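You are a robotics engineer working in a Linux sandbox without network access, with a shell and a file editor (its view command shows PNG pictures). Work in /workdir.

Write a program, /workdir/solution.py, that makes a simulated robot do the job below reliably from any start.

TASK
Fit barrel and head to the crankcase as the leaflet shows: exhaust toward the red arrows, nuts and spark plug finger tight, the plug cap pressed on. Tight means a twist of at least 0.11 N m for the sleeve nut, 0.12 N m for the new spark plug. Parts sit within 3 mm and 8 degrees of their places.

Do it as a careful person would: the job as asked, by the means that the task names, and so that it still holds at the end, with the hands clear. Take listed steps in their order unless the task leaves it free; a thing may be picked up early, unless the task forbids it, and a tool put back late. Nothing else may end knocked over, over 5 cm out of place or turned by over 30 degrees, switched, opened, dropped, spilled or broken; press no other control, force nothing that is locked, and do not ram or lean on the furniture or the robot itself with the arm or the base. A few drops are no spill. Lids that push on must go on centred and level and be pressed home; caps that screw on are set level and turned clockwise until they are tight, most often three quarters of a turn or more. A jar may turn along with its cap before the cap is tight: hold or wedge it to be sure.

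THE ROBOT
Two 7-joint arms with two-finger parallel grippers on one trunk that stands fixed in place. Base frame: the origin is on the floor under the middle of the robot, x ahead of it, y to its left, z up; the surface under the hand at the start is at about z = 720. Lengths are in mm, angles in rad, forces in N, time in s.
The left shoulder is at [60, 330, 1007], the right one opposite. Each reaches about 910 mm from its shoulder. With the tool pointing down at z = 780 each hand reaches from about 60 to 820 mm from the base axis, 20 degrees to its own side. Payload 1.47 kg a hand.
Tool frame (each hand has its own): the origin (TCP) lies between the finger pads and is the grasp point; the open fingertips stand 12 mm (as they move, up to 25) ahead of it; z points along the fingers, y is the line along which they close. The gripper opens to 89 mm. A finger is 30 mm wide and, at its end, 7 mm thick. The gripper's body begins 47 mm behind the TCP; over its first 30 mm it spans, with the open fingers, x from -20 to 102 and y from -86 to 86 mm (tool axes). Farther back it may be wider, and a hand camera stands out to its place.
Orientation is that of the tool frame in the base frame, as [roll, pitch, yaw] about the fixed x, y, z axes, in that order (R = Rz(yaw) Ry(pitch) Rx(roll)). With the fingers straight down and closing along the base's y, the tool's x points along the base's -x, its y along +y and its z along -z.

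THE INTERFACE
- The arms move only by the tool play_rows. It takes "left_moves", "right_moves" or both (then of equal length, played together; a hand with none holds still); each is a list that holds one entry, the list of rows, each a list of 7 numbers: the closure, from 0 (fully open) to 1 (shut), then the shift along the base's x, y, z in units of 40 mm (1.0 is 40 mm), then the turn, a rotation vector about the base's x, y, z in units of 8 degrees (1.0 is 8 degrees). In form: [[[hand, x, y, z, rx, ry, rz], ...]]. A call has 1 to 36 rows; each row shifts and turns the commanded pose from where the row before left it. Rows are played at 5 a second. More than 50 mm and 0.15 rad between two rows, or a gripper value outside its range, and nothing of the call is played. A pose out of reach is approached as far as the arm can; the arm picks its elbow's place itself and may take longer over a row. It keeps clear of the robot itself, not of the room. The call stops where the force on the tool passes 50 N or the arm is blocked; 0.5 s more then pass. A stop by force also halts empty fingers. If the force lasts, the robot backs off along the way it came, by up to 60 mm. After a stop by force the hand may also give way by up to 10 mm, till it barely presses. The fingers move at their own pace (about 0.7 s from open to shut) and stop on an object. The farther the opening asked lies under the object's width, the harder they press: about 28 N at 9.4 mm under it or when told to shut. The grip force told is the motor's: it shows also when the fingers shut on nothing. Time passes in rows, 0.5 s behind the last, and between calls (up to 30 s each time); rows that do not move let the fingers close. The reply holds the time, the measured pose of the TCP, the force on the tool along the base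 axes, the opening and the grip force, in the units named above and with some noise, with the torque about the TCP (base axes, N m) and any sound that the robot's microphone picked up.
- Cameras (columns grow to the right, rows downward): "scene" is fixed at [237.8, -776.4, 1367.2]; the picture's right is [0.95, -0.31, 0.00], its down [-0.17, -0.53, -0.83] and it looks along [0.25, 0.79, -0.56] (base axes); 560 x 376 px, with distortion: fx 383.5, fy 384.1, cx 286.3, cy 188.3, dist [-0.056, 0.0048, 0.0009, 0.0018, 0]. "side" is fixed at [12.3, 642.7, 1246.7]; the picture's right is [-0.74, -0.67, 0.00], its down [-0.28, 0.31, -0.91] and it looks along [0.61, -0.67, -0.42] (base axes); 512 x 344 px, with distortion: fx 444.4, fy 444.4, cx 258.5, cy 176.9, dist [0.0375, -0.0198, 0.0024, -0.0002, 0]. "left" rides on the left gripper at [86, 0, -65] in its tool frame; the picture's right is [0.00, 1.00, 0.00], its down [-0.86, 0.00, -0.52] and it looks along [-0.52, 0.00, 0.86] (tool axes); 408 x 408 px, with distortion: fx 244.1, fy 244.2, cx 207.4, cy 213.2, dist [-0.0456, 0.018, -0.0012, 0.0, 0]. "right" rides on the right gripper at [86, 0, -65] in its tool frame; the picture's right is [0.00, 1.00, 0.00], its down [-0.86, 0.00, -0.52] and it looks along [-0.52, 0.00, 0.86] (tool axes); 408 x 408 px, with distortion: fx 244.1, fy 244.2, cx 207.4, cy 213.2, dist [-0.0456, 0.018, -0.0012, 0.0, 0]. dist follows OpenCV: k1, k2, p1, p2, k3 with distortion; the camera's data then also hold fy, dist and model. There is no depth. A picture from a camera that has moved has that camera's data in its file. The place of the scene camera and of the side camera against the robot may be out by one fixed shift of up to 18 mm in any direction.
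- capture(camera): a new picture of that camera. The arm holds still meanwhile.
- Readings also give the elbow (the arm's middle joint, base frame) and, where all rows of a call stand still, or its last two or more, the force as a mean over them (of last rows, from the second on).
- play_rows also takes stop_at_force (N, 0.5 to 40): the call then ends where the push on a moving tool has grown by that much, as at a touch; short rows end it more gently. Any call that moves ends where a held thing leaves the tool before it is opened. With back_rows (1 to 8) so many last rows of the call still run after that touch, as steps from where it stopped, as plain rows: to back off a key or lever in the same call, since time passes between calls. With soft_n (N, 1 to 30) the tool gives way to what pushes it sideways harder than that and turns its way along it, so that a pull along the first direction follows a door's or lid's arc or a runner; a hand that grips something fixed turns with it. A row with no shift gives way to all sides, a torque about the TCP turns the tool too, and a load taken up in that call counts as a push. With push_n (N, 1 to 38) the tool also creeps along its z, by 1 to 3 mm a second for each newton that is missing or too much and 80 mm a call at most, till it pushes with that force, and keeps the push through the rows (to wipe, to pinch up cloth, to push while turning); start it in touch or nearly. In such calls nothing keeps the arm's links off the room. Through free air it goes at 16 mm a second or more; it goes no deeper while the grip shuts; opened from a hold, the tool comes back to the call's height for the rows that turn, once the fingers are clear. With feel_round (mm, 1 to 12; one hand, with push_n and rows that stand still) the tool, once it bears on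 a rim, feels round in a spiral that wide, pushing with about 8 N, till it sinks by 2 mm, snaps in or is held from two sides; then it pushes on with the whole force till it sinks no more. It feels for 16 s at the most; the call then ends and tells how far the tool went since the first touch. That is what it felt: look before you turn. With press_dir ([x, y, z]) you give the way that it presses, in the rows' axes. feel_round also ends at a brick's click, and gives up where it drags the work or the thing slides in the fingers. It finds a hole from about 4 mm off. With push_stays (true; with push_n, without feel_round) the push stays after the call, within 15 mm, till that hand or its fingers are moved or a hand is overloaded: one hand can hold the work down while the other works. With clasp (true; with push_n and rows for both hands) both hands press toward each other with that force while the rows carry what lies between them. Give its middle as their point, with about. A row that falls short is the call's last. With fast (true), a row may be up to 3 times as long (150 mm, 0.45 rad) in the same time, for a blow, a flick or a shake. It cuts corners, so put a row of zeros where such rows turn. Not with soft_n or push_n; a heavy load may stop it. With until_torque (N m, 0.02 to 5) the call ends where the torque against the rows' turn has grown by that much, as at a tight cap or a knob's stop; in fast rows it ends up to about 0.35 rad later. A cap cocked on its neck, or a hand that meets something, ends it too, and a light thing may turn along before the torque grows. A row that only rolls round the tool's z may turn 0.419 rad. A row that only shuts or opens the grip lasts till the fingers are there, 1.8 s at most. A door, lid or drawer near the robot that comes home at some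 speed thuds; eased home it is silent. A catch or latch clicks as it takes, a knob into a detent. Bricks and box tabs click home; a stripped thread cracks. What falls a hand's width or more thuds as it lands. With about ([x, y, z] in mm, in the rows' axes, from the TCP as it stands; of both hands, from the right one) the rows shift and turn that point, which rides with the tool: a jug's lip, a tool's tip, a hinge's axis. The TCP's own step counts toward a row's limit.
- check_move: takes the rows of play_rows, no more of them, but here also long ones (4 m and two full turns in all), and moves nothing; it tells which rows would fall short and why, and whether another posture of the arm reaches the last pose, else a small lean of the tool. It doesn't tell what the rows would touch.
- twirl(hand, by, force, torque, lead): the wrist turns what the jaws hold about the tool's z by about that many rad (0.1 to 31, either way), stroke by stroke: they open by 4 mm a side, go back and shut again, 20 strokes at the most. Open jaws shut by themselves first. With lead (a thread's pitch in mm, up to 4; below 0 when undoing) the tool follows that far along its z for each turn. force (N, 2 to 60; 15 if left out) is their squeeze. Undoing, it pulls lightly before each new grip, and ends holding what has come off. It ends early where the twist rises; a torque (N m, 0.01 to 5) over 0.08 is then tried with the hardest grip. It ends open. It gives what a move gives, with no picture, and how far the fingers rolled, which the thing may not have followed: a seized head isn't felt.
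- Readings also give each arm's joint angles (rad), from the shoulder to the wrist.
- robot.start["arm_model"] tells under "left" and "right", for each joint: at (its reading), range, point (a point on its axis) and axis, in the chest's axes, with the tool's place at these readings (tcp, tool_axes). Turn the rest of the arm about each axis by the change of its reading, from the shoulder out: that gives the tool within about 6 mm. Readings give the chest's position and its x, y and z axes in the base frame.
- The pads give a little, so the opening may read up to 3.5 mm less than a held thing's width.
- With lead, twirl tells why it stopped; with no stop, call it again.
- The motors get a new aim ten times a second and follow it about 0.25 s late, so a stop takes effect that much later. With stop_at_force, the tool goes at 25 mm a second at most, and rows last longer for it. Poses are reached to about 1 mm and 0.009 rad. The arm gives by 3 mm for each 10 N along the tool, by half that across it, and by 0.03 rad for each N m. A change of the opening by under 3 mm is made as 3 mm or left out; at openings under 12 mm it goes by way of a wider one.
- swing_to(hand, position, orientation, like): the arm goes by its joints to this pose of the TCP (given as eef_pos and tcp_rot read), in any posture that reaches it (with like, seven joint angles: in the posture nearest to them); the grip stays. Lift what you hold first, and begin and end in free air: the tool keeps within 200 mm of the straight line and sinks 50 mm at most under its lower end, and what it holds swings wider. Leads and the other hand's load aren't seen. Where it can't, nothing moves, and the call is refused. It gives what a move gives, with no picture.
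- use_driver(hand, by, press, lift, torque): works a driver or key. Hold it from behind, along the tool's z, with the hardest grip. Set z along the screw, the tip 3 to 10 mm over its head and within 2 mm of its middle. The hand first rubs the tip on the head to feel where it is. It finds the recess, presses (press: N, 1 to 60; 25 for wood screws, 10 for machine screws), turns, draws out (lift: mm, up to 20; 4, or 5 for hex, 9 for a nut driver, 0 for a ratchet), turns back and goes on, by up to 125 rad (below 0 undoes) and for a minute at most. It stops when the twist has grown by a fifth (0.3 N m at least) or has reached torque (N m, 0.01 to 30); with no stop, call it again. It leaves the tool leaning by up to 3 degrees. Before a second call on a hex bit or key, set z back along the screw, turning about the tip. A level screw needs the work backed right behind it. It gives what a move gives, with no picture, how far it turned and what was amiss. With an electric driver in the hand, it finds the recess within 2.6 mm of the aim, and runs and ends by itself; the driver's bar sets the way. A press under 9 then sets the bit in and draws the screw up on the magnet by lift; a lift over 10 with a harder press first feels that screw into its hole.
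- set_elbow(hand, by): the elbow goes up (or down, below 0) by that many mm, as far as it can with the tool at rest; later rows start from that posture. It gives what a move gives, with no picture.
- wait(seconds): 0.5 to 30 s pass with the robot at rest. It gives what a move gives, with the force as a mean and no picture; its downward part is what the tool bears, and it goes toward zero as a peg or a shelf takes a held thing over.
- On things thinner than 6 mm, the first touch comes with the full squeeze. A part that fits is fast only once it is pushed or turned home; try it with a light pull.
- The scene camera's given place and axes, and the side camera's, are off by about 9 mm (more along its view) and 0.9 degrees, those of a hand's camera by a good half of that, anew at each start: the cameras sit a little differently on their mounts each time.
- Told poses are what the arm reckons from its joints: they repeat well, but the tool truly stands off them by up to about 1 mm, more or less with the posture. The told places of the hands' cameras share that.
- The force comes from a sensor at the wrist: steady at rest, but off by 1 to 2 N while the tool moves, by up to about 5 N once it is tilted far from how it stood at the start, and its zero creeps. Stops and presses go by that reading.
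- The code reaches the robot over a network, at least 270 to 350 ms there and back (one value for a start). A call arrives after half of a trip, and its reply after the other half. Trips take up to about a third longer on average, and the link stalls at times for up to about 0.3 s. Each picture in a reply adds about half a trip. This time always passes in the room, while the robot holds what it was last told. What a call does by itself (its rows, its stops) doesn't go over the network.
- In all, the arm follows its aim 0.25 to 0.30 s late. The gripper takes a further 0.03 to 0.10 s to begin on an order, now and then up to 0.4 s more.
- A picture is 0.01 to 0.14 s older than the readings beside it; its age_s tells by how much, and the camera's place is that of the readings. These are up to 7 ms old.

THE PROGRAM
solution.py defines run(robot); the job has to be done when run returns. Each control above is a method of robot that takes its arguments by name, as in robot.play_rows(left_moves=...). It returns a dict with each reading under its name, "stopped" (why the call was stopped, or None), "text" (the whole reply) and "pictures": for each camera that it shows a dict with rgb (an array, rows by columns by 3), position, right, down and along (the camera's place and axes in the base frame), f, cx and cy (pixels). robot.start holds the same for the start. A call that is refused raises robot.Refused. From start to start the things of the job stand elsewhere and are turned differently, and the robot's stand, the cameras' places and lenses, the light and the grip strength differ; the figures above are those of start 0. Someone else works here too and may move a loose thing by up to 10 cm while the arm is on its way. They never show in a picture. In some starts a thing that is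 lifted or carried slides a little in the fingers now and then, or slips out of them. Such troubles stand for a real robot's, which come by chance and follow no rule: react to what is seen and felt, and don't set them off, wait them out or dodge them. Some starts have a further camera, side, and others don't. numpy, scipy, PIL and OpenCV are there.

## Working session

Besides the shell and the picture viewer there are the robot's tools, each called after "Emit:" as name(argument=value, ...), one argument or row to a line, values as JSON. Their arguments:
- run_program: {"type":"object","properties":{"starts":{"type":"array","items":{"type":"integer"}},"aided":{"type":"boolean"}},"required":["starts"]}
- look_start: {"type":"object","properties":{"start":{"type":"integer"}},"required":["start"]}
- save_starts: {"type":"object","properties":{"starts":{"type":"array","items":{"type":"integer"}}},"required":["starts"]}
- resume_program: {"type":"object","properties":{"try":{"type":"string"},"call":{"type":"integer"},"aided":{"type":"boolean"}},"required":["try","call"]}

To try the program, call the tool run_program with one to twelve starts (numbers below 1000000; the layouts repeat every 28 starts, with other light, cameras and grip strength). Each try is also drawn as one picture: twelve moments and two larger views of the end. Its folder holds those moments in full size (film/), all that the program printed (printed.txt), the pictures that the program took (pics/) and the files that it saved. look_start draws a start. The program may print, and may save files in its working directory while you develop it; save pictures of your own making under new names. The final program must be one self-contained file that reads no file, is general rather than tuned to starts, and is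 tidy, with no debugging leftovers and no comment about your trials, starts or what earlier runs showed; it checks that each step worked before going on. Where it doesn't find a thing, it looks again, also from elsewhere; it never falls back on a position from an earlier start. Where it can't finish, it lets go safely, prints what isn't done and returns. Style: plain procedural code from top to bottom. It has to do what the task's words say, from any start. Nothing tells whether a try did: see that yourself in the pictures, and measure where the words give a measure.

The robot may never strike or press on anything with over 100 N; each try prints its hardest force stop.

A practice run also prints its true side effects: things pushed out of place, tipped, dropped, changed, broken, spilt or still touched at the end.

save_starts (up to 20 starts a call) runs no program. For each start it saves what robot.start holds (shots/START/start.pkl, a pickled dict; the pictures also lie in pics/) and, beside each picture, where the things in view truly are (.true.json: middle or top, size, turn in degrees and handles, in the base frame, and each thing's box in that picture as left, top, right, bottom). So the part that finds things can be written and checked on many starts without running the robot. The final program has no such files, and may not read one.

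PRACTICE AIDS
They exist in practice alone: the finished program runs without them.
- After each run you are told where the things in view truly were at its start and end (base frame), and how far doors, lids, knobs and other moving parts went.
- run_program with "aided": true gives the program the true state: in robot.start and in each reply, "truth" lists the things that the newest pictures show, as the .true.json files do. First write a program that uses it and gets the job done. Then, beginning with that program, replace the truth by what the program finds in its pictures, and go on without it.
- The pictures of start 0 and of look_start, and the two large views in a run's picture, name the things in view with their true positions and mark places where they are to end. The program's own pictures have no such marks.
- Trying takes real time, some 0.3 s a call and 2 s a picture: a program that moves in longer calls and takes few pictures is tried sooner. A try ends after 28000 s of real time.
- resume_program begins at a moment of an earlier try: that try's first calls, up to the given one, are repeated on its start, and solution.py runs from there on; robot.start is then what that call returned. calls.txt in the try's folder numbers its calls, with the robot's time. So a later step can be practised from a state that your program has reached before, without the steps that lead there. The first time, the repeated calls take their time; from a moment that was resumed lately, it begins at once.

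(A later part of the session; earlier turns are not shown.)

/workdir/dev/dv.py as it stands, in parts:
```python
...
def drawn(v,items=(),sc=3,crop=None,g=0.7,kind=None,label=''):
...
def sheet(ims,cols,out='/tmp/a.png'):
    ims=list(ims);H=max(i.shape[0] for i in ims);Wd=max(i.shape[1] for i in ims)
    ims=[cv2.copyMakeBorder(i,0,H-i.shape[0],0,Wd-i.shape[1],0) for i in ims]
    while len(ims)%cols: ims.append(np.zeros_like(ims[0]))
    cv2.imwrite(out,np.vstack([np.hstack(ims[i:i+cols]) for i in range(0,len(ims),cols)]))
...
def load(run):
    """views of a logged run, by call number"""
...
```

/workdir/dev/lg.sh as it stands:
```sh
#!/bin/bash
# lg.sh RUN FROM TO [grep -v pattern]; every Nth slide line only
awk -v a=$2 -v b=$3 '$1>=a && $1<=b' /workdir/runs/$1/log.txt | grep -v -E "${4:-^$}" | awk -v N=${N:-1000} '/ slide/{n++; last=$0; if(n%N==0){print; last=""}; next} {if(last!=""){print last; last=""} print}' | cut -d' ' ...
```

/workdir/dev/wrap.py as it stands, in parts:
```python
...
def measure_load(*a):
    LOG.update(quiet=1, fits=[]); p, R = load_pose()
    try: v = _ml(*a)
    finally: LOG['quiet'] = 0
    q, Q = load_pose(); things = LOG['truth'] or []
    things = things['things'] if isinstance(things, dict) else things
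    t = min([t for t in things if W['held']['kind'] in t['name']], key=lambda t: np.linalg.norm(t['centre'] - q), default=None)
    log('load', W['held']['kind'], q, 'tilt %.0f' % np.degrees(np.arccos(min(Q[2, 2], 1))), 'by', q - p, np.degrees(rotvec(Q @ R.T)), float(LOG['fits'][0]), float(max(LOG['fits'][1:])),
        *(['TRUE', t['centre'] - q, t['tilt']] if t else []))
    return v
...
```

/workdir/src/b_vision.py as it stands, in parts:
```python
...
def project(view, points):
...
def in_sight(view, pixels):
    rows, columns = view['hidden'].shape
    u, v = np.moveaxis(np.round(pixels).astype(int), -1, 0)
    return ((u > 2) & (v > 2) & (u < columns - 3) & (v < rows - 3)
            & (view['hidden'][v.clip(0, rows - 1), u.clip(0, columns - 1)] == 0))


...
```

Emit:
run_program(
  starts=[280,282,284,285,286,288,294,296,297,298,301,306],
)

```text
start 280: the program ran to its end; ended at 383 s after 229 calls; force stops 0; side effects: te washer3 is still touched; picture: runs/036_start280/film.png
truly, at the start (base frame, mm): base gasket middle [613.0, 160.0, 745.0], turned -90.0 degrees; cylinder barrel middle [404.0, 154.0, 773.0], turned -66.0 degrees; head gasket middle [613.0, 275.0, 745.0], turned -90.0 degrees; finned head middle [493.0, 290.0, 751.0], turned -90.0 degrees; washer middle [613.0, -185.0, 743.0], turned -90.0 degrees; washer middle [613.0, -235.0, 743.0], turned -90.0 degrees; washer middle [613.0, -285.0, 743.0], turned -90.0 degrees; washer middle [613.0, -335.0, 743.0], turned -90.0 degrees; sleeve nut middle [389.0, -192.0, 739.0], turned -153.0 degrees; sleeve nut middle [516.0, -165.0, 739.0], turned -55.0 degrees; sleeve nut middle [528.0, -404.0, 739.0], turned 65.0 degrees; sleeve nut middle [641.0, -124.0, 739.0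], turned -85.0 degrees; new spark plug middle [646.0, 70.0, 742.0], turned 164.0 degrees; plug cap middle [419.0, 38.0, 742.0], turned -164.0 degrees; crankcase middle [543.0, -25.0, 835.0], turned -90.0 degrees; engine board middle [513.0, -25.0, 734.0], turned -90.0 degrees
truly, at the end (base frame, mm): cylinder barrel middle [531.0, -25.0, 860.0], turned -90.0 degrees; head gasket middle [542.0, -25.0, 902.0], turned -90.0 degrees; finned head middle [544.0, -26.0, 922.0], turned -90.0 degrees; washer middle [613.0, -185.0, 743.0], turned -90.0 degrees; washer middle [613.0, -235.0, 743.0], turned -90.0 degrees; washer middle [613.0, -285.0, 743.0], turned -90.0 degrees; washer middle [613.0, -335.0, 767.0], turned -90.0 degrees; sleeve nut middle [389.0, -192.0, 739.0], turned -134.0 degrees; sleeve nut middle [516.0, -165.0, 739.0], turned -48.0 degrees; sleeve nut middle [528.0, -404.0, 739.0], turned 51.0 degrees; sleeve nut middle [641.0, -124.0, 739.0], turned -71.0 degrees; new spark plug middle [646.0, 70.0, 742.0], turned 165.0 degrees; plug cap middle [419.0, 40.0, 742.0], turned 107.0 degrees; brake drum middle [762.0, -441.0, 738.0], turned -90.0 degrees; hammer middle [835.0, -227.0, 861.0], turned -93.0 degrees; crankcase middle [543.0, -25.0, 835.0], turned -90.0 degrees
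229: Stopped by crash ValueError('max() iterable argument is empty')

start 282: the program ran to its end; ended at 382 s after 220 calls; force stops 0; side effects: te washer2 is still touched; picture: runs/036_start282/film.png
truly, at the start (base frame, mm): base gasket middle [563.0, 210.0, 745.0], turned -90.0 degrees; cylinder barrel middle [426.0, 205.0, 773.0], turned -90.0 degrees; head gasket middle [563.0, 325.0, 745.0], turned -90.0 degrees; finned head middle [396.0, 325.0, 751.0], turned -153.0 degrees; washer middle [563.0, -135.0, 743.0], turned -90.0 degrees; washer middle [563.0, -185.0, 743.0], turned -90.0 degrees; washer middle [563.0, -235.0, 743.0], turned -90.0 degrees; washer middle [563.0, -285.0, 743.0], turned -90.0 degrees; sleeve nut middle [466.0, -130.0, 739.0], turned 145.0 degrees; sleeve nut middle [608.0, -11.0, 739.0], turned 50.0 degrees; sleeve nut middle [421.0, -279.0, 739.0], turned -104.0 degrees; sleeve nut middle [460.0, -329.0, 739.0], turned 137.0 degrees; new spark plug middle [390.0, -73.0, 742.0], turned 103.0 degrees; plug cap middle [353.0, -204.0, 742.0], turned -116.0 degrees; crankcase middle [493.0, 25.0, 835.0], turned -90.0 degrees; engine board middle [463.0, 25.0, 734.0], turned -90.0 degrees
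truly, at the end (base frame, mm): base gasket middle [493.0, 26.0, 829.0], turned -90.0 degrees; cylinder barrel middle [480.0, 25.0, 860.0], turned -90.0 degrees; head gasket middle [493.0, 25.0, 902.0], turned -89.0 degrees; finned head middle [494.0, 25.0, 922.0], turned -90.0 degrees; washer middle [563.0, -135.0, 743.0], turned -90.0 degrees; washer middle [563.0, -185.0, 743.0], turned -90.0 degrees; washer middle [563.0, -234.0, 766.0], turned -90.0 degrees; washer middle [563.0, -285.0, 743.0], turned -90.0 degrees; sleeve nut middle [466.0, -130.0, 739.0], turned 145.0 degrees; sleeve nut middle [608.0, -11.0, 739.0], turned 41.0 degrees; sleeve nut middle [421.0, -279.0, 739.0], turned -93.0 degrees; sleeve nut middle [460.0, -329.0, 739.0], turned 135.0 degrees; new spark plug middle [390.0, -73.0, 742.0], turned 102.0 degrees; plug cap middle [355.0, -206.0, 742.0], turned -29.0 degrees; brake drum middle [712.0, -391.0, 738.0], turned -90.0 degrees; hammer middle [785.0, -177.0, 861.0], turned -93.0 degrees
220: Stopped by crash ValueError('max() iterable argument is empty')

start 284: the program ran to its end; ended at 400 s after 245 calls; force stops 0; side effects: te washer2 is still touched; picture: runs/036_start284/film.png
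truly, at the start (base frame, mm): base gasket middle [763.0, 210.0, 745.0], turned -90.0 degrees; cylinder barrel middle [553.0, 157.0, 773.0], turned 4.0 degrees; head gasket middle [763.0, 325.0, 745.0], turned -90.0 degrees; finned head middle [601.0, 364.0, 751.0], turned -16.0 degrees; washer middle [763.0, -185.0, 743.0], turned -90.0 degrees; washer middle [763.0, -235.0, 743.0], turned -90.0 degrees; washer middle [763.0, -285.0, 743.0], turned -90.0 degrees; sleeve nut middle [575.0, -314.0, 739.0], turned -31.0 degrees; sleeve nut middle [571.0, -140.0, 739.0], turned 20.0 degrees; sleeve nut middle [838.0, -187.0, 734.0], turned 0.0 degrees; sleeve nut middle [667.0, -129.0, 739.0], turned 146.0 degrees; new spark plug middle [558.0, 35.0, 742.0], turned -153.0 degrees; plug cap middle [690.0, -250.0, 742.0], turned 59.0 degrees; clutch cover middle [656.0, -667.0, 740.0], turned -90.0 degrees
truly, at the end (base frame, mm): base gasket middle [693.0, 25.0, 829.0], turned -90.0 degrees; cylinder barrel middle [681.0, 25.0, 860.0], turned -90.0 degrees; head gasket middle [693.0, 25.0, 902.0], turned -91.0 degrees; finned head middle [693.0, 24.0, 922.0], turned -90.0 degrees; washer middle [763.0, -135.0, 743.0], turned -90.0 degrees; washer middle [763.0, -185.0, 743.0], turned -90.0 degrees; washer middle [763.0, -235.0, 768.0], turned -90.0 degrees; washer middle [763.0, -285.0, 743.0], turned -90.0 degrees; sleeve nut middle [575.0, -314.0, 739.0], turned -28.0 degrees; sleeve nut middle [571.0, -140.0, 739.0], turned 11.0 degrees; sleeve nut middle [839.0, -187.0, 734.0], turned 0.0 degrees; sleeve nut middle [667.0, -129.0, 739.0], turned 139.0 degrees; new spark plug middle [558.0, 35.0, 742.0], turned -152.0 degrees; plug cap middle [688.0, -248.0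, 742.0], turned 148.0 degrees; brake drum middle [912.0, -391.0, 738.0], turned -90.0 degrees; hammer middle [985.0, -177.0, 861.0], turned -93.0 degrees
245: Stopped by crash ValueError('max() iterable argument is empty')

start 285: the program ran to its end; ended at 365 s after 216 calls; force stops 0; side effects: te washer0 is still touched; picture: runs/036_start285/film.png
truly, at the start (base frame, mm): base gasket middle [613.0, 260.0, 745.0], turned -90.0 degrees; cylinder barrel middle [410.0, 251.0, 773.0], turned -70.0 degrees; head gasket middle [613.0, 375.0, 745.0], turned -90.0 degrees; finned head middle [413.0, 422.0, 751.0], turned 149.0 degrees; washer middle [613.0, -85.0, 743.0], turned -90.0 degrees; washer middle [613.0, -135.0, 743.0], turned -90.0 degrees; washer middle [613.0, -185.0, 743.0], turned -90.0 degrees; washer middle [613.0, -235.0, 743.0], turned -90.0 degrees; sleeve nut middle [465.0, -147.0, 739.0], turned 110.0 degrees; sleeve nut middle [671.0, 50.0, 739.0], turned 16.0 degrees; sleeve nut middle [664.0, -153.0, 739.0], turned -171.0 degrees; sleeve nut middle [429.0, 62.0, 739.0], turned -5.0 degrees; new spark plug middle [575.0, -65.0, 742.0], turned -34.0 degrees; plug cap middle [558.0, -285.0, 742.0], turned -131.0 degrees; crankcase middle [543.0, 75.0, 835.0], turned -90.0 degrees; engine board middle [513.0, 75.0, 734.0], turned -90.0 degrees
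truly, at the end (base frame, mm): base gasket middle [543.0, 75.0, 829.0], turned -90.0 degrees; cylinder barrel middle [531.0, 75.0, 860.0], turned -90.0 degrees; head gasket middle [543.0, 75.0, 902.0], turned -89.0 degrees; finned head middle [544.0, 75.0, 922.0], turned 90.0 degrees; washer middle [613.0, -84.0, 767.0], turned -90.0 degrees; washer middle [613.0, -135.0, 743.0], turned -90.0 degrees; washer middle [613.0, -185.0, 743.0], turned -90.0 degrees; washer middle [613.0, -235.0, 743.0], turned -90.0 degrees; sleeve nut middle [465.0, -147.0, 739.0], turned 94.0 degrees; sleeve nut middle [671.0, 50.0, 739.0], turned 11.0 degrees; sleeve nut middle [664.0, -153.0, 739.0], turned -157.0 degrees; sleeve nut middle [429.0, 62.0, 739.0], turned -9.0 degrees; new spark plug middle [575.0, -65.0, 742.0], turned -34.0 degrees; plug cap middle [556.0, -283.0, 742.0], turned 140.0 degrees; crankcase middle [543.0, 75.0, 835.0], turned -90.0 degrees; engine board middle [513.0, 75.0, 734.0], turned -90.0 degrees
216: Stopped by crash ValueError('max() iterable argument is empty')

start 286: the program ran to its end; ended at 379 s after 220 calls; force stops 0; side effects: te washer1 is still touched; picture: runs/036_start286/film.png
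truly, at the start (base frame, mm): base gasket middle [563.0, 210.0, 745.0], turned -90.0 degrees; cylinder barrel middle [372.0, 201.0, 773.0], turned 113.0 degrees; head gasket middle [563.0, 325.0, 745.0], turned -90.0 degrees; finned head middle [381.0, 382.0, 751.0], turned 73.0 degrees; washer middle [563.0, -135.0, 743.0], turned -90.0 degrees; washer middle [563.0, -185.0, 743.0], turned -90.0 degrees; washer middle [563.0, -235.0, 743.0], turned -90.0 degrees; washer middle [563.0, -285.0, 743.0], turned -90.0 degrees; sleeve nut middle [432.0, -294.0, 739.0], turned 164.0 degrees; sleeve nut middle [338.0, -203.0, 739.0], turned -154.0 degrees; sleeve nut middle [348.0, -45.0, 739.0], turned 91.0 degrees; sleeve nut middle [368.0, -97.0, 739.0], turned 103.0 degrees; new spark plug middle [453.0, -328.0, 742.0], turned 49.0 degrees; plug cap middle [550.0, -363.0, 742.0], turned -91.0 degrees; crankcase middle [493.0, 25.0, 835.0], turned -90.0 degrees; leaflet middle [726.0, 217.0, 995.0], turned -91.0 degrees
truly, at the end (base frame, mm): base gasket middle [493.0, 25.0, 829.0], turned -90.0 degrees; cylinder barrel middle [481.0, 25.0, 860.0], turned -90.0 degrees; head gasket middle [493.0, 24.0, 902.0], turned -91.0 degrees; finned head middle [494.0, 25.0, 922.0], turned 90.0 degrees; washer middle [563.0, -135.0, 743.0], turned -90.0 degrees; washer middle [563.0, -186.0, 767.0], turned -90.0 degrees; washer middle [563.0, -235.0, 743.0], turned -90.0 degrees; washer middle [563.0, -285.0, 743.0], turned -90.0 degrees; sleeve nut middle [432.0, -294.0, 739.0], turned 165.0 degrees; sleeve nut middle [338.0, -203.0, 739.0], turned -135.0 degrees; sleeve nut middle [348.0, -45.0, 739.0], turned 73.0 degrees; sleeve nut middle [368.0, -97.0, 739.0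], turned 87.0 degrees; new spark plug middle [453.0, -328.0, 742.0], turned 48.0 degrees; plug cap middle [552.0, -363.0, 742.0], turned -10.0 degrees; crankcase middle [493.0, 25.0, 835.0], turned -90.0 degrees; hammer middle [786.0, -177.0, 861.0], turned -93.0 degrees
220: Stopped by crash ValueError('max() iterable argument is empty')

start 288: the program ran to its end; ended at 355 s after 225 calls; force stops 0; side effects: te washer3 is still touched; picture: runs/036_start288/film.png
truly, at the start (base frame, mm): base gasket middle [563.0, 210.0, 745.0], turned -90.0 degrees; cylinder barrel middle [426.0, 205.0, 773.0], turned -90.0 degrees; head gasket middle [563.0, 325.0, 745.0], turned -90.0 degrees; finned head middle [384.0, 379.0, 751.0], turned 58.0 degrees; washer middle [563.0, -135.0, 743.0], turned -90.0 degrees; washer middle [563.0, -185.0, 743.0], turned -90.0 degrees; washer middle [563.0, -235.0, 743.0], turned -90.0 degrees; washer middle [563.0, -285.0, 743.0], turned -90.0 degrees; sleeve nut middle [363.0, -113.0, 739.0], turned 129.0 degrees; sleeve nut middle [501.0, -242.0, 739.0], turned 16.0 degrees; sleeve nut middle [330.0, -157.0, 739.0], turned 129.0 degrees; sleeve nut middle [465.0, -241.0, 739.0], turned 54.0 degrees; new spark plug middle [448.0, -351.0, 742.0], turned -140.0 degrees; plug cap middle [496.0, -161.0, 742.0], turned 106.0 degrees; crankcase middle [493.0, 25.0, 835.0], turned -90.0 degrees; leaflet middle [742.0, 215.0, 995.0], turned -90.0 degrees
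truly, at the end (base frame, mm): base gasket middle [493.0, 25.0, 829.0], turned -90.0 degrees; cylinder barrel middle [481.0, 25.0, 860.0], turned -90.0 degrees; head gasket middle [492.0, 24.0, 902.0], turned -90.0 degrees; finned head middle [493.0, 24.0, 922.0], turned 89.0 degrees; washer middle [563.0, -135.0, 743.0], turned -90.0 degrees; washer middle [563.0, -185.0, 743.0], turned -90.0 degrees; washer middle [563.0, -235.0, 743.0], turned -90.0 degrees; washer middle [563.0, -285.0, 766.0], turned -90.0 degrees; sleeve nut middle [363.0, -113.0, 739.0], turned 124.0 degrees; sleeve nut middle [501.0, -242.0, 739.0], turned 9.0 degrees; sleeve nut middle [330.0, -157.0, 739.0], turned 124.0 degrees; sleeve nut middle [465.0, -241.0, 739.0], turned 44.0 degrees; new spark plug middle [448.0, -351.0, 742.0], turned -139.0 degrees; plug cap middle [498.0, -160.0, 742.0], turned 20.0 degrees; brake drum middle [712.0, -391.0, 738.0], turned -90.0 degrees; hammer middle [785.0, -177.0, 861.0], turned -93.0 degrees
225: Stopped by crash ValueError('max() iterable argument is empty')

start 294: the program ran to its end; ended at 365 s after 221 calls; force stops 0; side effects: te washer3 is still touched; picture: runs/036_start294/film.png
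truly, at the start (base frame, mm): base gasket middle [613.0, 260.0, 745.0], turned -90.0 degrees; cylinder barrel middle [408.0, 265.0, 773.0], turned 74.0 degrees; head gasket middle [613.0, 375.0, 745.0], turned -90.0 degrees; finned head middle [511.0, 422.0, 751.0], turned -176.0 degrees; washer middle [613.0, -85.0, 743.0], turned -90.0 degrees; washer middle [613.0, -135.0, 743.0], turned -90.0 degrees; washer middle [613.0, -185.0, 743.0], turned -90.0 degrees; washer middle [613.0, -235.0, 743.0], turned -90.0 degrees; sleeve nut middle [552.0, -196.0, 739.0], turned -79.0 degrees; sleeve nut middle [484.0, -151.0, 739.0], turned 90.0 degrees; sleeve nut middle [696.0, -31.0, 727.0], turned -22.0 degrees; sleeve nut middle [641.0, -278.0, 739.0], turned 64.0 degrees; new spark plug middle [611.0, -326.0, 731.0], turned -91.0 degrees; plug cap middle [565.0, -269.0, 742.0], turned 62.0 degrees; crankcase middle [543.0, 75.0, 835.0], turned -90.0 degrees; engine board middle [513.0, 75.0, 734.0], turned -90.0 degrees
truly, at the end (base frame, mm): base gasket middle [543.0, 75.0, 829.0], turned -90.0 degrees; cylinder barrel middle [530.0, 75.0, 860.0], turned -90.0 degrees; head gasket middle [543.0, 75.0, 902.0], turned -91.0 degrees; finned head middle [544.0, 75.0, 922.0], turned 90.0 degrees; washer middle [613.0, -85.0, 743.0], turned -90.0 degrees; washer middle [613.0, -135.0, 743.0], turned -90.0 degrees; washer middle [613.0, -185.0, 743.0], turned -90.0 degrees; washer middle [612.0, -235.0, 766.0], turned -90.0 degrees; sleeve nut middle [552.0, -196.0, 739.0], turned -67.0 degrees; sleeve nut middle [484.0, -151.0, 739.0], turned 75.0 degrees; sleeve nut middle [696.0, -31.0, 727.0], turned -22.0 degrees; sleeve nut middle [641.0, -278.0, 739.0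], turned 50.0 degrees; new spark plug middle [611.0, -326.0, 731.0], turned -90.0 degrees; plug cap middle [563.0, -267.0, 742.0], turned 131.0 degrees; brake drum middle [762.0, -341.0, 738.0], turned -90.0 degrees; hammer middle [835.0, -127.0, 861.0], turned -93.0 degrees
221: Stopped by crash ValueError('max() iterable argument is empty')

start 296: the program ran to its end; ended at 588 s after 330 calls; force stops 0; side effects: none; picture: runs/036_start296/film.png
truly, at the start (base frame, mm): base gasket middle [563.0, 210.0, 745.0], turned -90.0 degrees; cylinder barrel middle [426.0, 205.0, 773.0], turned -90.0 degrees; head gasket middle [563.0, 325.0, 745.0], turned -90.0 degrees; finned head middle [423.0, 368.0, 751.0], turned -84.0 degrees; washer middle [563.0, -135.0, 743.0], turned -90.0 degrees; washer middle [563.0, -185.0, 743.0], turned -90.0 degrees; washer middle [563.0, -235.0, 743.0], turned -90.0 degrees; washer middle [563.0, -285.0, 743.0], turned -90.0 degrees; sleeve nut middle [605.0, -111.0, 739.0], turned -89.0 degrees; sleeve nut middle [456.0, -300.0, 739.0], turned 3.0 degrees; sleeve nut middle [497.0, -358.0, 739.0], turned 156.0 degrees; sleeve nut middle [639.0, -230.0, 734.0], turned 0.0 degrees; new spark plug middle [339.0, -51.0, 742.0], turned 88.0 degrees; plug cap middle [392.0, -38.0, 742.0], turned -8.0 degrees; crankcase middle [493.0, 25.0, 835.0], turned -90.0 degrees; engine board middle [463.0, 25.0, 734.0], turned -90.0 degrees
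truly, at the end (base frame, mm): base gasket middle [493.0, 25.0, 829.0], turned -90.0 degrees; cylinder barrel middle [481.0, 25.0, 860.0], turned -90.0 degrees; head gasket middle [493.0, 26.0, 902.0], turned -90.0 degrees; finned head middle [486.0, 139.0, 758.0], turned -88.0 degrees; washer middle [563.0, -135.0, 743.0], turned -90.0 degrees; washer middle [563.0, -185.0, 743.0], turned -90.0 degrees; washer middle [563.0, -235.0, 743.0], turned -90.0 degrees; washer middle [563.0, -285.0, 743.0], turned -90.0 degrees; sleeve nut middle [605.0, -111.0, 739.0], turned -81.0 degrees; sleeve nut middle [456.0, -300.0, 739.0], turned -2.0 degrees; sleeve nut middle [497.0, -358.0, 739.0], turned 159.0 degrees; sleeve nut middle [640.0, -230.0, 734.0], turned 0.0 degrees; new spark plug middle [339.0, -51.0, 742.0], turned 88.0 degrees; plug cap middle [394.0, -36.0, 742.0], turned 39.0 degrees; spark plug middle [641.0, 551.0, 926.0], turned -90.0 degrees
328: Stopped: the head could not be fitted. Not done: head, washer, washer, washer, washer, nut, nut, nut, nut, plug, cap.

start 297: the program ran to its end; ended at 372 s after 217 calls; force stops 0; side effects: te washer3 is still touched; picture: runs/036_start297/film.png
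truly, at the start (base frame, mm): base gasket middle [713.0, 160.0, 745.0], turned -90.0 degrees; cylinder barrel middle [545.0, 147.0, 773.0], turned -11.0 degrees; head gasket middle [713.0, 275.0, 745.0], turned -90.0 degrees; finned head middle [562.0, 292.0, 751.0], turned 70.0 degrees; washer middle [713.0, -185.0, 743.0], turned -90.0 degrees; washer middle [713.0, -235.0, 743.0], turned -90.0 degrees; washer middle [713.0, -285.0, 743.0], turned -90.0 degrees; washer middle [713.0, -335.0, 743.0], turned -90.0 degrees; sleeve nut middle [515.0, -274.0, 739.0], turned 84.0 degrees; sleeve nut middle [632.0, -137.0, 739.0], turned -83.0 degrees; sleeve nut middle [588.0, -378.0, 739.0], turned 95.0 degrees; sleeve nut middle [683.0, -373.0, 739.0], turned 110.0 degrees; new spark plug middle [720.0, -378.0, 742.0], turned 102.0 degrees; plug cap middle [626.0, -402.0, 742.0], turned 34.0 degrees
truly, at the end (base frame, mm): base gasket middle [643.0, -25.0, 829.0], turned -90.0 degrees; cylinder barrel middle [631.0, -25.0, 860.0], turned -90.0 degrees; head gasket middle [643.0, -24.0, 902.0], turned -90.0 degrees; finned head middle [644.0, -25.0, 922.0], turned 90.0 degrees; washer middle [713.0, -185.0, 743.0], turned -90.0 degrees; washer middle [713.0, -235.0, 743.0], turned -90.0 degrees; washer middle [713.0, -285.0, 743.0], turned -90.0 degrees; washer middle [713.0, -335.0, 767.0], turned -90.0 degrees; sleeve nut middle [515.0, -274.0, 739.0], turned 72.0 degrees; sleeve nut middle [632.0, -137.0, 739.0], turned -72.0 degrees; sleeve nut middle [588.0, -378.0, 739.0], turned 83.0 degrees; sleeve nut middle [683.0, -373.0, 739.0], turned 99.0 degrees; new spark plug middle [720.0, -378.0, 742.0], turned 101.0 degrees; plug cap middle [625.0, -400.0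, 742.0], turned 122.0 degrees; brake drum middle [862.0, -441.0, 738.0], turned -90.0 degrees; hammer middle [936.0, -227.0, 861.0], turned -93.0 degrees
217: Stopped by crash ValueError('max() iterable argument is empty')

start 298: the program ran to its end; ended at 418 s after 242 calls; force stops 0; side effects: te washer0 is still touched; picture: runs/036_start298/film.png
truly, at the start (base frame, mm): base gasket middle [663.0, 160.0, 745.0], turned -90.0 degrees; cylinder barrel middle [483.0, 156.0, 773.0], turned -16.0 degrees; head gasket middle [663.0, 275.0, 745.0], turned -90.0 degrees; finned head middle [543.0, 290.0, 751.0], turned -90.0 degrees; washer middle [663.0, -185.0, 743.0], turned -90.0 degrees; washer middle [663.0, -235.0, 743.0], turned -90.0 degrees; washer middle [663.0, -285.0, 743.0], turned -90.0 degrees; washer middle [663.0, -335.0, 743.0], turned -90.0 degrees; sleeve nut middle [451.0, -297.0, 739.0], turned -13.0 degrees; sleeve nut middle [648.0, 93.0, 739.0], turned -20.0 degrees; sleeve nut middle [547.0, -401.0, 739.0], turned -49.0 degrees; sleeve nut middle [717.0, -253.0, 739.0], turned 26.0 degrees; new spark plug middle [498.0, -239.0, 742.0], turned -107.0 degrees; plug cap middle [538.0, -158.0, 742.0], turned 137.0 degrees; crankcase middle [593.0, -25.0, 835.0], turned -90.0 degrees; engine board middle [563.0, -25.0, 734.0], turned -90.0 degrees
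truly, at the end (base frame, mm): base gasket middle [593.0, -25.0, 829.0], turned -90.0 degrees; cylinder barrel middle [581.0, -25.0, 860.0], turned -90.0 degrees; head gasket middle [594.0, -25.0, 902.0], turned -89.0 degrees; finned head middle [594.0, -25.0, 922.0], turned -90.0 degrees; washer middle [663.0, -185.0, 766.0], turned -90.0 degrees; washer middle [663.0, -235.0, 743.0], turned -90.0 degrees; washer middle [663.0, -285.0, 743.0], turned -90.0 degrees; washer middle [663.0, -335.0, 743.0], turned -90.0 degrees; sleeve nut middle [451.0, -297.0, 739.0], turned -16.0 degrees; sleeve nut middle [648.0, 93.0, 739.0], turned -21.0 degrees; sleeve nut middle [547.0, -401.0, 739.0], turned -43.0 degrees; sleeve nut middle [717.0, -253.0, 739.0], turned 19.0 degrees; new spark plug middle [499.0, -239.0, 742.0], turned -106.0 degrees; plug cap middle [540.0, -156.0, 742.0], turned 49.0 degrees; crankcase middle [593.0, -25.0, 835.0], turned -90.0 degrees; engine board middle [563.0, -25.0, 734.0], turned -90.0 degrees
242: Stopped by crash ValueError('max() iterable argument is empty')

start 301: the program ran to its end; ended at 537 s after 296 calls; force stops 0; side effects: none; picture: runs/036_start301/film.png
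truly, at the start (base frame, mm): base gasket middle [563.0, 210.0, 745.0], turned -90.0 degrees; cylinder barrel middle [426.0, 205.0, 773.0], turned -90.0 degrees; head gasket middle [563.0, 325.0, 745.0], turned -90.0 degrees; finned head middle [383.0, 395.0, 751.0], turned 1.0 degrees; washer middle [563.0, -135.0, 743.0], turned -90.0 degrees; washer middle [563.0, -185.0, 743.0], turned -90.0 degrees; washer middle [563.0, -235.0, 743.0], turned -90.0 degrees; washer middle [563.0, -285.0, 743.0], turned -90.0 degrees; sleeve nut middle [591.0, -351.0, 739.0], turned 110.0 degrees; sleeve nut middle [363.0, -307.0, 739.0], turned 133.0 degrees; sleeve nut middle [363.0, -119.0, 739.0], turned 1.0 degrees; sleeve nut middle [635.0, -43.0, 736.0], turned -2.0 degrees; new spark plug middle [364.0, 107.0, 742.0], turned 171.0 degrees; plug cap middle [334.0, 53.0, 742.0], turned -40.0 degrees; crankcase middle [493.0, 25.0, 835.0], turned -90.0 degrees; engine board middle [463.0, 25.0, 734.0], turned -90.0 degrees
truly, at the end (base frame, mm): base gasket middle [493.0, 25.0, 829.0], turned -90.0 degrees; cylinder barrel middle [481.0, 25.0, 860.0], turned -90.0 degrees; head gasket middle [558.0, 175.0, 743.0], turned -87.0 degrees; finned head middle [383.0, 395.0, 751.0], turned 1.0 degrees; washer middle [563.0, -135.0, 743.0], turned -90.0 degrees; washer middle [563.0, -185.0, 743.0], turned -90.0 degrees; washer middle [563.0, -235.0, 743.0], turned -90.0 degrees; washer middle [563.0, -285.0, 743.0], turned -90.0 degrees; sleeve nut middle [591.0, -351.0, 739.0], turned 106.0 degrees; sleeve nut middle [363.0, -307.0, 739.0], turned 131.0 degrees; sleeve nut middle [363.0, -119.0, 739.0], turned -2.0 degrees; sleeve nut middle [635.0, -43.0, 736.0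], turned -3.0 degrees; new spark plug middle [364.0, 107.0, 742.0], turned 172.0 degrees; plug cap middle [336.0, 55.0, 742.0], turned 44.0 degrees; clutch cover middle [456.0, -667.0, 740.0], turned -90.0 degrees; spark plug middle [641.0, 551.0, 926.0], turned -90.0 degrees
293: Stopped: the head gasket could not be fitted. Not done: head gasket, head, washer, washer, washer, washer, nut, nut, nut, nut, plug, cap.

start 306: the program ran to its end; ended at 386 s after 236 calls; force stops 0; side effects: te washer1 is still touched; picture: runs/036_start306/film.png
truly, at the start (base frame, mm): base gasket middle [663.0, 210.0, 745.0], turned -90.0 degrees; cylinder barrel middle [510.0, 200.0, 773.0], turned 44.0 degrees; head gasket middle [663.0, 325.0, 745.0], turned -90.0 degrees; finned head middle [474.0, 370.0, 751.0], turned -169.0 degrees; washer middle [663.0, -135.0, 743.0], turned -90.0 degrees; washer middle [663.0, -185.0, 743.0], turned -90.0 degrees; washer middle [663.0, -235.0, 743.0], turned -90.0 degrees; washer middle [663.0, -285.0, 743.0], turned -90.0 degrees; sleeve nut middle [554.0, -177.0, 739.0], turned 68.0 degrees; sleeve nut middle [703.0, 77.0, 739.0], turned -98.0 degrees; sleeve nut middle [571.0, -229.0, 739.0], turned -167.0 degrees; sleeve nut middle [491.0, -295.0, 739.0], turned 52.0 degrees; new spark plug middle [491.0, -243.0, 742.0], turned -177.0 degrees; plug cap middle [541.0, -116.0, 742.0], turned -60.0 degrees; crankcase middle [593.0, 25.0, 835.0], turned -90.0 degrees; engine board middle [563.0, 25.0, 734.0], turned -90.0 degrees
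truly, at the end (base frame, mm): base gasket middle [593.0, 25.0, 829.0], turned -90.0 degrees; cylinder barrel middle [581.0, 25.0, 860.0], turned -90.0 degrees; head gasket middle [593.0, 24.0, 902.0], turned -90.0 degrees; finned head middle [594.0, 25.0, 922.0], turned -90.0 degrees; washer middle [663.0, -135.0, 743.0], turned -90.0 degrees; washer middle [664.0, -186.0, 766.0], turned -90.0 degrees; washer middle [663.0, -235.0, 743.0], turned -90.0 degrees; washer middle [663.0, -285.0, 743.0], turned -90.0 degrees; sleeve nut middle [554.0, -177.0, 739.0], turned 55.0 degrees; sleeve nut middle [703.0, 77.0, 739.0], turned -84.0 degrees; sleeve nut middle [571.0, -229.0, 739.0], turned -153.0 degrees; sleeve nut middle [491.0, -295.0, 739.0], turned 39.0 degrees; new spark plug middle [491.0, -243.0, 742.0], turned -177.0 degrees; plug cap middle [543.0, -115.0, 742.0], turned 28.0 degrees; crankcase middle [593.0, 25.0, 835.0], turned -90.0 degrees; hammer middle [885.0, -177.0, 861.0], turned -93.0 degrees
236: Stopped by crash ValueError('max() iterable argument is empty')
```

```bash
cd /workdir; sed -i "s/float(max(LOG\['fits'\]\[1:\]))/float(max(LOG['fits'][1:], default=0))/" dev/wrap.py; for s in 296 301; do echo == $s; grep -E "TROUBLE|DONE|HEARD" runs/036_start$s/log.txt | cut -c1-170; done; for s in 280 282 284 285 286 288 294 297 298 306; do grep -E "TROUBLE|HEARD" runs/036_start$s/log.txt | cut -c1-140 | sed "s/^/$s /"; done
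```

```text
== 296
36 56 DONE survey cpu 11
74 119 DONE base gasket cpu 13
81 130 TROUBLE the barrel is not where it was take
146 250 DONE barrel cpu 24
185 311 DONE head gasket cpu 25
196 329 TROUBLE the left arm did not get where it was sent (stopped (left hand): the held thing left the tool; the commanded pose is now the measured one) travel<put_on
208 349 TROUBLE no way to take the head plan_shifting
223 377 TROUBLE no way to take the head plan_shifting
234 396 TROUBLE no way to take the head plan_shifting
247 418 TROUBLE no way to take the head plan_shifting
258 440 TROUBLE no way to take the head plan_shifting
273 470 TROUBLE no way to take the head plan_shifting
284 493 TROUBLE no way to take the head plan_shifting
299 523 TROUBLE no way to take the head plan_shifting
328 582 TROUBLE no head was found run
328 582 TROUBLE the head could not be fitted run
== 301
44 72 DONE survey cpu 11
85 138 DONE base gasket cpu 13
125 211 DONE barrel cpu 15
137 231 TROUBLE the left arm did not get where it was sent (stopped (left hand): the held thing left the tool; the commanded pose is now the measured one) travel<put_on
154 261 TROUBLE the head gasket is not where it was take
169 290 TROUBLE the head gasket is not where it was take
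185 320 TROUBLE the head gasket is not where it was take
203 355 TROUBLE the head gasket is not where it was take
222 391 TROUBLE the head gasket is not where it was take
239 423 TROUBLE the head gasket is not where it was take
258 463 TROUBLE the head gasket is not where it was take
275 497 TROUBLE the head gasket is not where it was take
293 530 TROUBLE the head gasket is not where it was take
293 530 TROUBLE the head gasket could not be fitted run
284 144 244 TROUBLE the left hand did not get where it was sent (stopped in row 3 (left hand): the held thing left the tool; the commanded pose 
298 208 361 TROUBLE the head did not slide down put_on
306 198 325 TROUBLE the head did not slide down put_on
```

```bash
cd /workdir; cat > /tmp/w.py <<'E'
exec(open('/workdir/dev/dv.py').read())
ims=[]
for r,p in (('036_start296',[486,139,758]),('036_start301',[558,175,743])):
    V=load(r);n=0
    for c,v in list(V.items())[::-1]:
        uv=project(v,np.array(p,float))
        if v['hand'] and in_sight(v,uv) and n<3 and np.linalg.norm(uv-204)<130: ims.append(drawn(v,crop=(66,*uv),label=str(c)));n+=1
    while len(ims)%3: ims.append(ims[-1]*0)
sheet(ims,3)
E
python /tmp/w.py
```

```text
(no output)
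```

View /tmp/a.png

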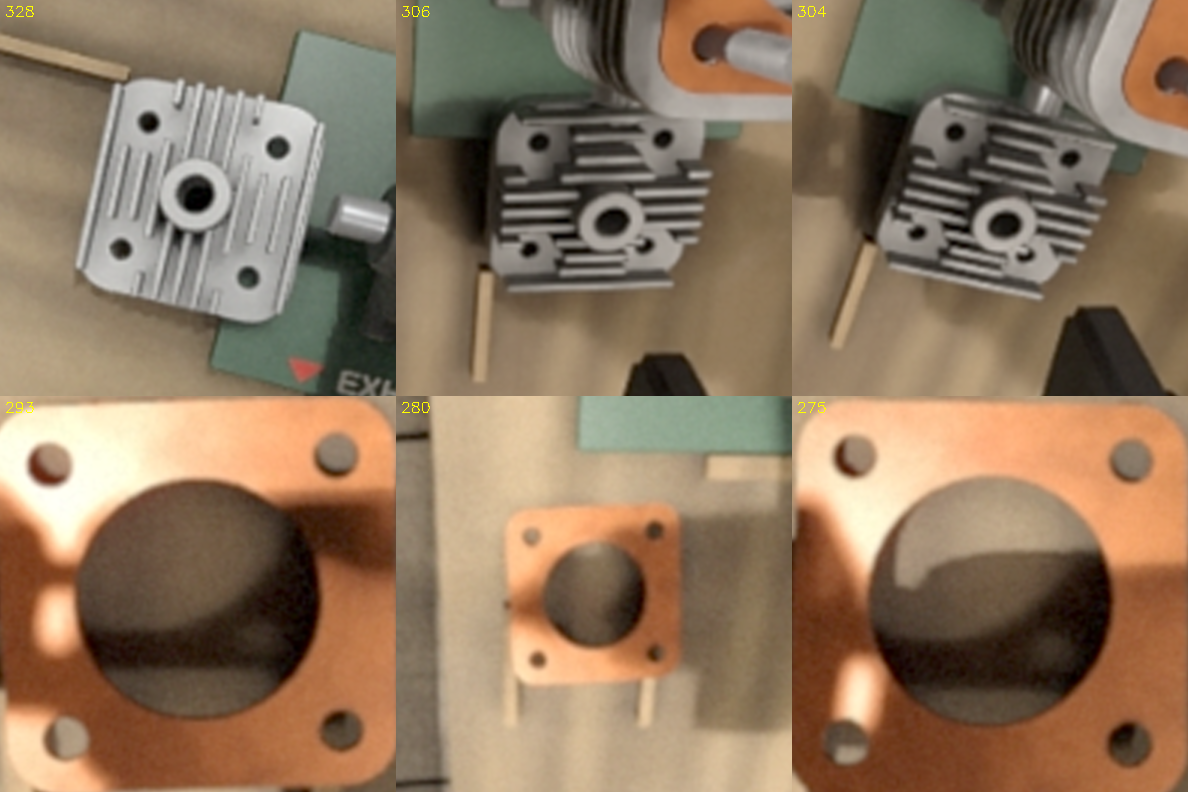

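```bash
cd /workdir; W=130 dev/lg.sh 029_start39 462 476; echo; W=150 dev/lg.sh 036_start301 132 170 'travel<look|park|jaws<look|look . look_at' ; W=150 dev/lg.sh 036_start296 190 209 'travel<look|park|jaws<look|look . look_at'
```

```text
467 r [490.8 46.3 757] [-3 -2.4 16.9] 0.00 w22.0/1 slide 
468 r [491.5 46.2 757.3] [-2 -2.9 16.9] 0.02 w16.1/28 jaws 
469 r [488.2 44.4 762.4] [-0.6 -0.7 0.8] 0.01 w16.1/28 run<<module> 
470 look r true 
470 RES flat 15 0 1.00 [-0.1 0.2 -0.8] [-3 -2.4 16.9] 16.10 [-2 -2.9 16.9] 16.10 [489 45 738] 0
471 r [488.1 44.2 782.4] [-0.1 -0.5 0.6] 0.01 w16.1/28 run<<module> 
472 look r measure_load<measure_load<put_on 
472 load washer [487.9 44.1 759.1] tilt 0 by [-0.2 0.2 0.1] [0 -0.1 0] 0.80 0.93 TRUE [1.1 0.9 -1.1] 0
473 r [543.8 -32.6 1023.7] [-0.1 -0.3 1] 0.04 w16.1/28 travel<put_on 
474 r [616.9 -53 985.5] [-0.5 -0.7 0.7] 0.01 w0.0/23 travel<put_on stopped : the held thing left the tool
474 HEARD thud
474 TROUBLE the right arm did not get where it was sent (stopped (right hand): the held thing left the tool; the commanded pose is
475 r [616.8 -52.9 985.6] [-0.5 -0.7 0.8] 0.01 w0.0/23 get_clear<recover 
476 r [596.8 111 1079.3] [0 -0.9 0] 0.05 w0.0/23 travel<look_at 

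132 l [563.4 325.3 751.9] [0 0.2 -0.1] 0.01 w88.8/0 slide<take 
133 l [563.4 325.3 752.2] [0 0.2 0.1] 0.01 w75.7/16 jaws<take 
134 l [562.2 324.2 775.8] [0 0.4 -0.8] 0.01 w75.7/16 take 
135 look l measure_load<measure_load<put_on 
135 load head gasket [562.1 323.7 769] tilt 1 by [-0.2 0.1 -0.1] [-0.5 -0.1 0] 0.51 0.56
136 l [562.8 324.1 847.6] [0 0.2 -1.2] 0.01 w75.7/16 travel<put_on 
137 l [536.9 164.7 982.3] [-1.3 -2.4 3.9] 0.05 w69.9/0 travel<put_on stopped : the held thing left the tool
137 TROUBLE the left arm did not get where it was sent (stopped (left hand): the held thing left the tool; the commanded pose is now the measured one)
138 l [537.3 168.4 977.6] [-0.1 0.3 -0.2] 0.01 w69.9/0 get_clear<recover 
150 fit orange 1 [555.8 175.2 733.5] by [-1.9 1.4 0] [0 0 -5.2] 0.53 survey
150 fit light 1 [383.3 394.7 732] by [-0.4 -1.2 0] [0 0 1.3] 0.71 survey
150 fit steel 1 [564.1 -283.2 743.6] by [0.5 0.4 0] [0 0 -2.2] 1.00 survey
150 fit steel 1 [565.8 -135.2 743.6] by [0.7 -0.1 0] [0 0 -4.6] 1.00 survey
150 fit steel 1 [564.1 -182.9 743.6] by [0.5 0.2 0] [0 0 6.1] 1.00 survey
150 fit steel 1 [564 -233.1 743.6] by [0.4 -0.5 0] [0 0 7.3] 0.97 survey
151 l [515.8 88.9 982.4] [0 0.4 -0.4] 0.02 w88.8/0 travel<take 
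152 l [556.7 166.4 839.5] [-0.4 0.3 -0.5] 0.02 w88.8/0 travel<take 
153 l [556 166.1 776.6] [-0.3 0.2 -0.2] 0.02 w88.8/0 travel<take 
154 look l take 
154 fit orange 1 [556.5 176.8 733.5] by [0.8 1.5 0] [0 0 -1.1] 0.16 take
154 TROUBLE the head gasket is not where it was take
155 l [556 166.1 776.8] [-0.3 0.4 -0.3] 0.01 w88.8/0 get_clear<recover 
165 fit orange 1 [556 177.3 733.5] by [-1.6 2 0] [0 0 5.3] 0.38 survey
165 fit light 1 [383.9 395.5 732] by [0.3 -1.8 0] [0 0 0.9] 0.43 survey
165 fit steel 1 [563.4 -134.4 743.6] by [-0.2 0.7 0] [0 0 4.7] 1.00 survey
165 fit steel 1 [563.1 -284.2 743.6] by [-0.5 -0.5 0] [0 0 5.4] 0.95 survey
165 fit steel 1 [563.1 -184.4 743.6] by [-0.5 0.3 0] [0 0 6.1] 1.00 survey
165 fit steel 1 [563.3 -234.4 743.6] by [-0.3 -0.2 0] [0 0 5.8] 0.90 survey
166 l [479.5 105.5 1009.8] [-0.2 0.2 -0.3] 0.01 w88.8/0 travel<take 
167 l [556.5 168.8 833.2] [-0.3 0.4 -0.3] 0.04 w88.8/0 travel<take 
168 l [556.8 170.2 776.8] [0 0.3 -0.4] 0.01 w88.8/0 travel<take 
169 look l take 
169 fit orange 1 [555.6 178.2 733.5] by [-0.4 0.8 0] [0 0 0.8] 0.23 take
169 TROUBLE the head gasket is not where it was take
170 l [556.7 170.1 777] [-0.3 0.3 -0.3] 0.02 w88.8/0 get_clear<recover 
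190 l [422.5 368 784.9] [-0.2 0.2 0.3] -0.02 w88.8/0 settle<take 
192 l [421.8 367.5 759.9] [-0.3 0.2 0.2] -0.01 w88.8/0 slide<take 
193 l [421.7 367.5 760.1] [-0.5 0.2 0.8] -0.06 w85.3/28 jaws<take 
194 l [422.1 368.7 790.9] [-0.2 0.2 -3.2] -0.02 w85.3/28 take 
195 look l measure_load<measure_load<put_on 
195 load head [421.9 368.8 763.5] tilt 1 by [-0.4 0.1 0.7] [-0.2 0.7 0.1] 0.51 0.52
196 l [458.9 108.7 988] [-0.3 0.2 0.3] 0.00 w69.7/0 travel<put_on stopped : the held thing left the tool
196 TROUBLE the left arm did not get where it was sent (stopped (left hand): the held thing left the tool; the commanded pose is now the measured one)
197 l [458.9 109.2 987.6] [-0.3 0.2 0.2] 0.00 w69.9/0 get_clear<recover 
208 fit light 1 [481.3 139 732] by [6.1 0.9 0] [0 0 1.9] 0.46 survey
208 fit steel 1 [562 -285 743.6] by [-0.2 -0.1 0] [0 0 0] 1.00 survey
208 fit steel 1 [561.1 -135.2 743.6] by [0.4 -0.3 0] [0 0 -0.1] 1.00 survey
208 fit steel 1 [561.7 -235 743.6] by [-0.5 0.5 0] [0 0 0.7] 1.00 survey
208 fit steel 1 [561.4 -185.1 743.6] by [0.7 -0.7 0] [0 0 0] 1.00 survey
208 TROUBLE no way to take the head plan_shifting
209 l [361.3 24.3 974.4] [-0.2 0.1 0.1] -0.01 w88.8/0 get_clear<recover 
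```

```bash
cd /workdir; for s in 298 306; do W=150 dev/lg.sh 036_start$s $((s==298?194:184)) $((s==298?222:212)) 'travel<look|park|jaws<look|look . look_at|settle' ; echo; done; for r in 035_start132 031_start95 026_start30; do grep -A3 -B4 "TROUBLE.*left the" runs/$r/log.txt | grep -E "travel<put|HEARD" | cut -c1-70|tail -4;  grep -E "fit light.*survey" runs/$r/log.txt | tail -1 | cut -c1-120; done
```

```text
197 l [594.2 -25.2 967] [0.6 0.1 2] 0.02 w85.3/28 slide<feel_on 
198 l [590.5 -26.3 935.5] [-0.9 -0.3 -0.9] 0.01 w85.3/28 feel_on<put_on  row 2 : it sank and bears again, or is held from two sides
201 l [591.2 -26.3 934] [-1.9 1.6 5.8] 0.00 w85.3/28 slide<put_on  row 6 : FORCE
202 look l measure_load<measure_load<put_on 
202 load head [592.9 -25.1 906.6] tilt 4 by [-0.1 0 0.2] [0 0.7 0] 0.55 0.55
204 l [591.7 -26.4 933.9] [-2 1.8 5.7] 0.01 w85.3/28 slide<put_on  row 6 : FORCE
205 look l measure_load<measure_load<put_on 
205 load head [593.3 -25.4 906.5] tilt 3 by [0 0 0] [0 0 0] 0.55 0.55
207 l [591.8 -26.3 933.5] [0.7 0.3 -1.8] 0.00 w85.3/28 slide<put_on  row 5 : FORCE
208 look l measure_load<measure_load<put_on 
208 load head [593.2 -25.5 906.1] tilt 3 by [0 0 0] [0.1 0 -0.1] 0.55 0.55
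208 TROUBLE the head did not slide down put_on
209 l [592 -26.2 933.6] [0.3 0.1 -2.7] 0.01 w85.3/28 get_clear<recover 
210 l [591.6 -26.2 979.2] [0.2 -0.1 -3.3] -0.01 w85.3/28 get_clear<recover 
211 look l measure_load<measure_load<put_on 
211 load head [593.1 -25.5 951.9] tilt 3 by [0 -0.1 0] [-0.1 0 0.1] 0.52 0.56
212 l [592.7 -26.3 979.1] [0.3 0.3 -2.9] -0.01 w85.3/28 travel<put_on 
213 look l measure_load<measure_load<feel_on 
213 load head [593.1 -26.3 951.7] tilt 0 by [0 0 0] [-0.1 0 0.1] 0.56 0.57
220 l [593.1 -25.6 966.2] [-1.5 1.2 1.1] -0.02 w85.3/28 slide<feel_on 
221 l [593.4 -25.6 933] [-0.2 -0.1 -2] -0.01 w85.3/28 feel_on<put_on  row 2 : it sank and bears again, or is held from two sides

188 l [592.1 24.6 966.3] [-2.3 -0.2 1.1] 0.08 w85.0/28 slide<feel_on 
189 l [589.7 22.9 938] [-1.4 -0.6 -1.5] 0.04 w85.0/28 feel_on<put_on  row 2 : it sank and bears again, or is held from two sides
191 l [589.9 23 935.2] [-2.1 1.2 5] -0.01 w85.0/28 slide<put_on 
192 look l measure_load<measure_load<put_on 
192 load head [592.5 24.8 908.1] tilt 5 by [0.1 0 0.2] [-0.1 0.6 0] 0.47 0.45
194 l [590.3 23.1 934.5] [0.3 -0.3 -2.2] 0.00 w85.0/28 slide<put_on  row 5 : FORCE
195 look l measure_load<measure_load<put_on 
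195 load head [592.9 24.6 907.5] tilt 4 by [0.1 0 0.2] [-0.1 0.3 0] 0.47 0.44
197 l [590.4 23.2 934.1] [0.2 0 -2] 0.02 w85.0/28 slide<put_on  row 5 : FORCE
198 look l measure_load<measure_load<put_on 
198 load head [593 24.5 907.1] tilt 4 by [0.1 0 0] [0 0 0] 0.47 0.46
198 TROUBLE the head did not slide down put_on
199 l [590.6 23.2 934.2] [0.2 -0.3 -2.8] 0.01 w85.0/28 get_clear<recover 
200 l [590.3 23.2 979.1] [0.5 -0.3 -3.2] 0.01 w85.0/28 get_clear<recover 
201 look l measure_load<measure_load<put_on 
201 load head [593 24.5 952.1] tilt 4 by [0.1 0 0] [0 -0.1 0] 0.49 0.48
202 l [592 23.8 979.5] [-0.1 -0.1 -3.1] 0.00 w85.0/28 travel<put_on 
203 look l measure_load<measure_load<feel_on 
203 load head [593.4 23.8 952.4] tilt 0 by [0 0 0] [0.1 -0.1 0] 0.51 0.51

174 291 . l [572.2 82.6 1042.3] [-0.5 0.2 0.4] -0.02 w70.0/0 travel<pu
174 291 HEARD thud
174 291 TROUBLE the left arm did not get where it was sent (stopped (l
194 326 fit light 1 [581.8 79.5 732] by [0.1 -0.7 0] [0 0 2.5] 0.83 survey
210 343 . l [616.2 185.1 1066.3] [0.1 0.1 -0.1] 0.01 w70.1/0 travel<pu
210 343 HEARD thud
210 343 TROUBLE the left arm did not get where it was sent (stopped (l
225 369 fit light 1 [618.9 171 732] by [1.2 0.9 0] [0 0 -1.7] 0.75 survey
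221 373 . l [476.9 239.8 876.3] [3.4 -2.6 5] 0.03 w70.0/1 travel<put_o
221 373 TROUBLE the left arm did not get where it was sent (stopped (l
233 393 fit light 1 [458.7 269.3 732] by [0.7 -0.5 0] [0 0 2] 0.84 survey
```

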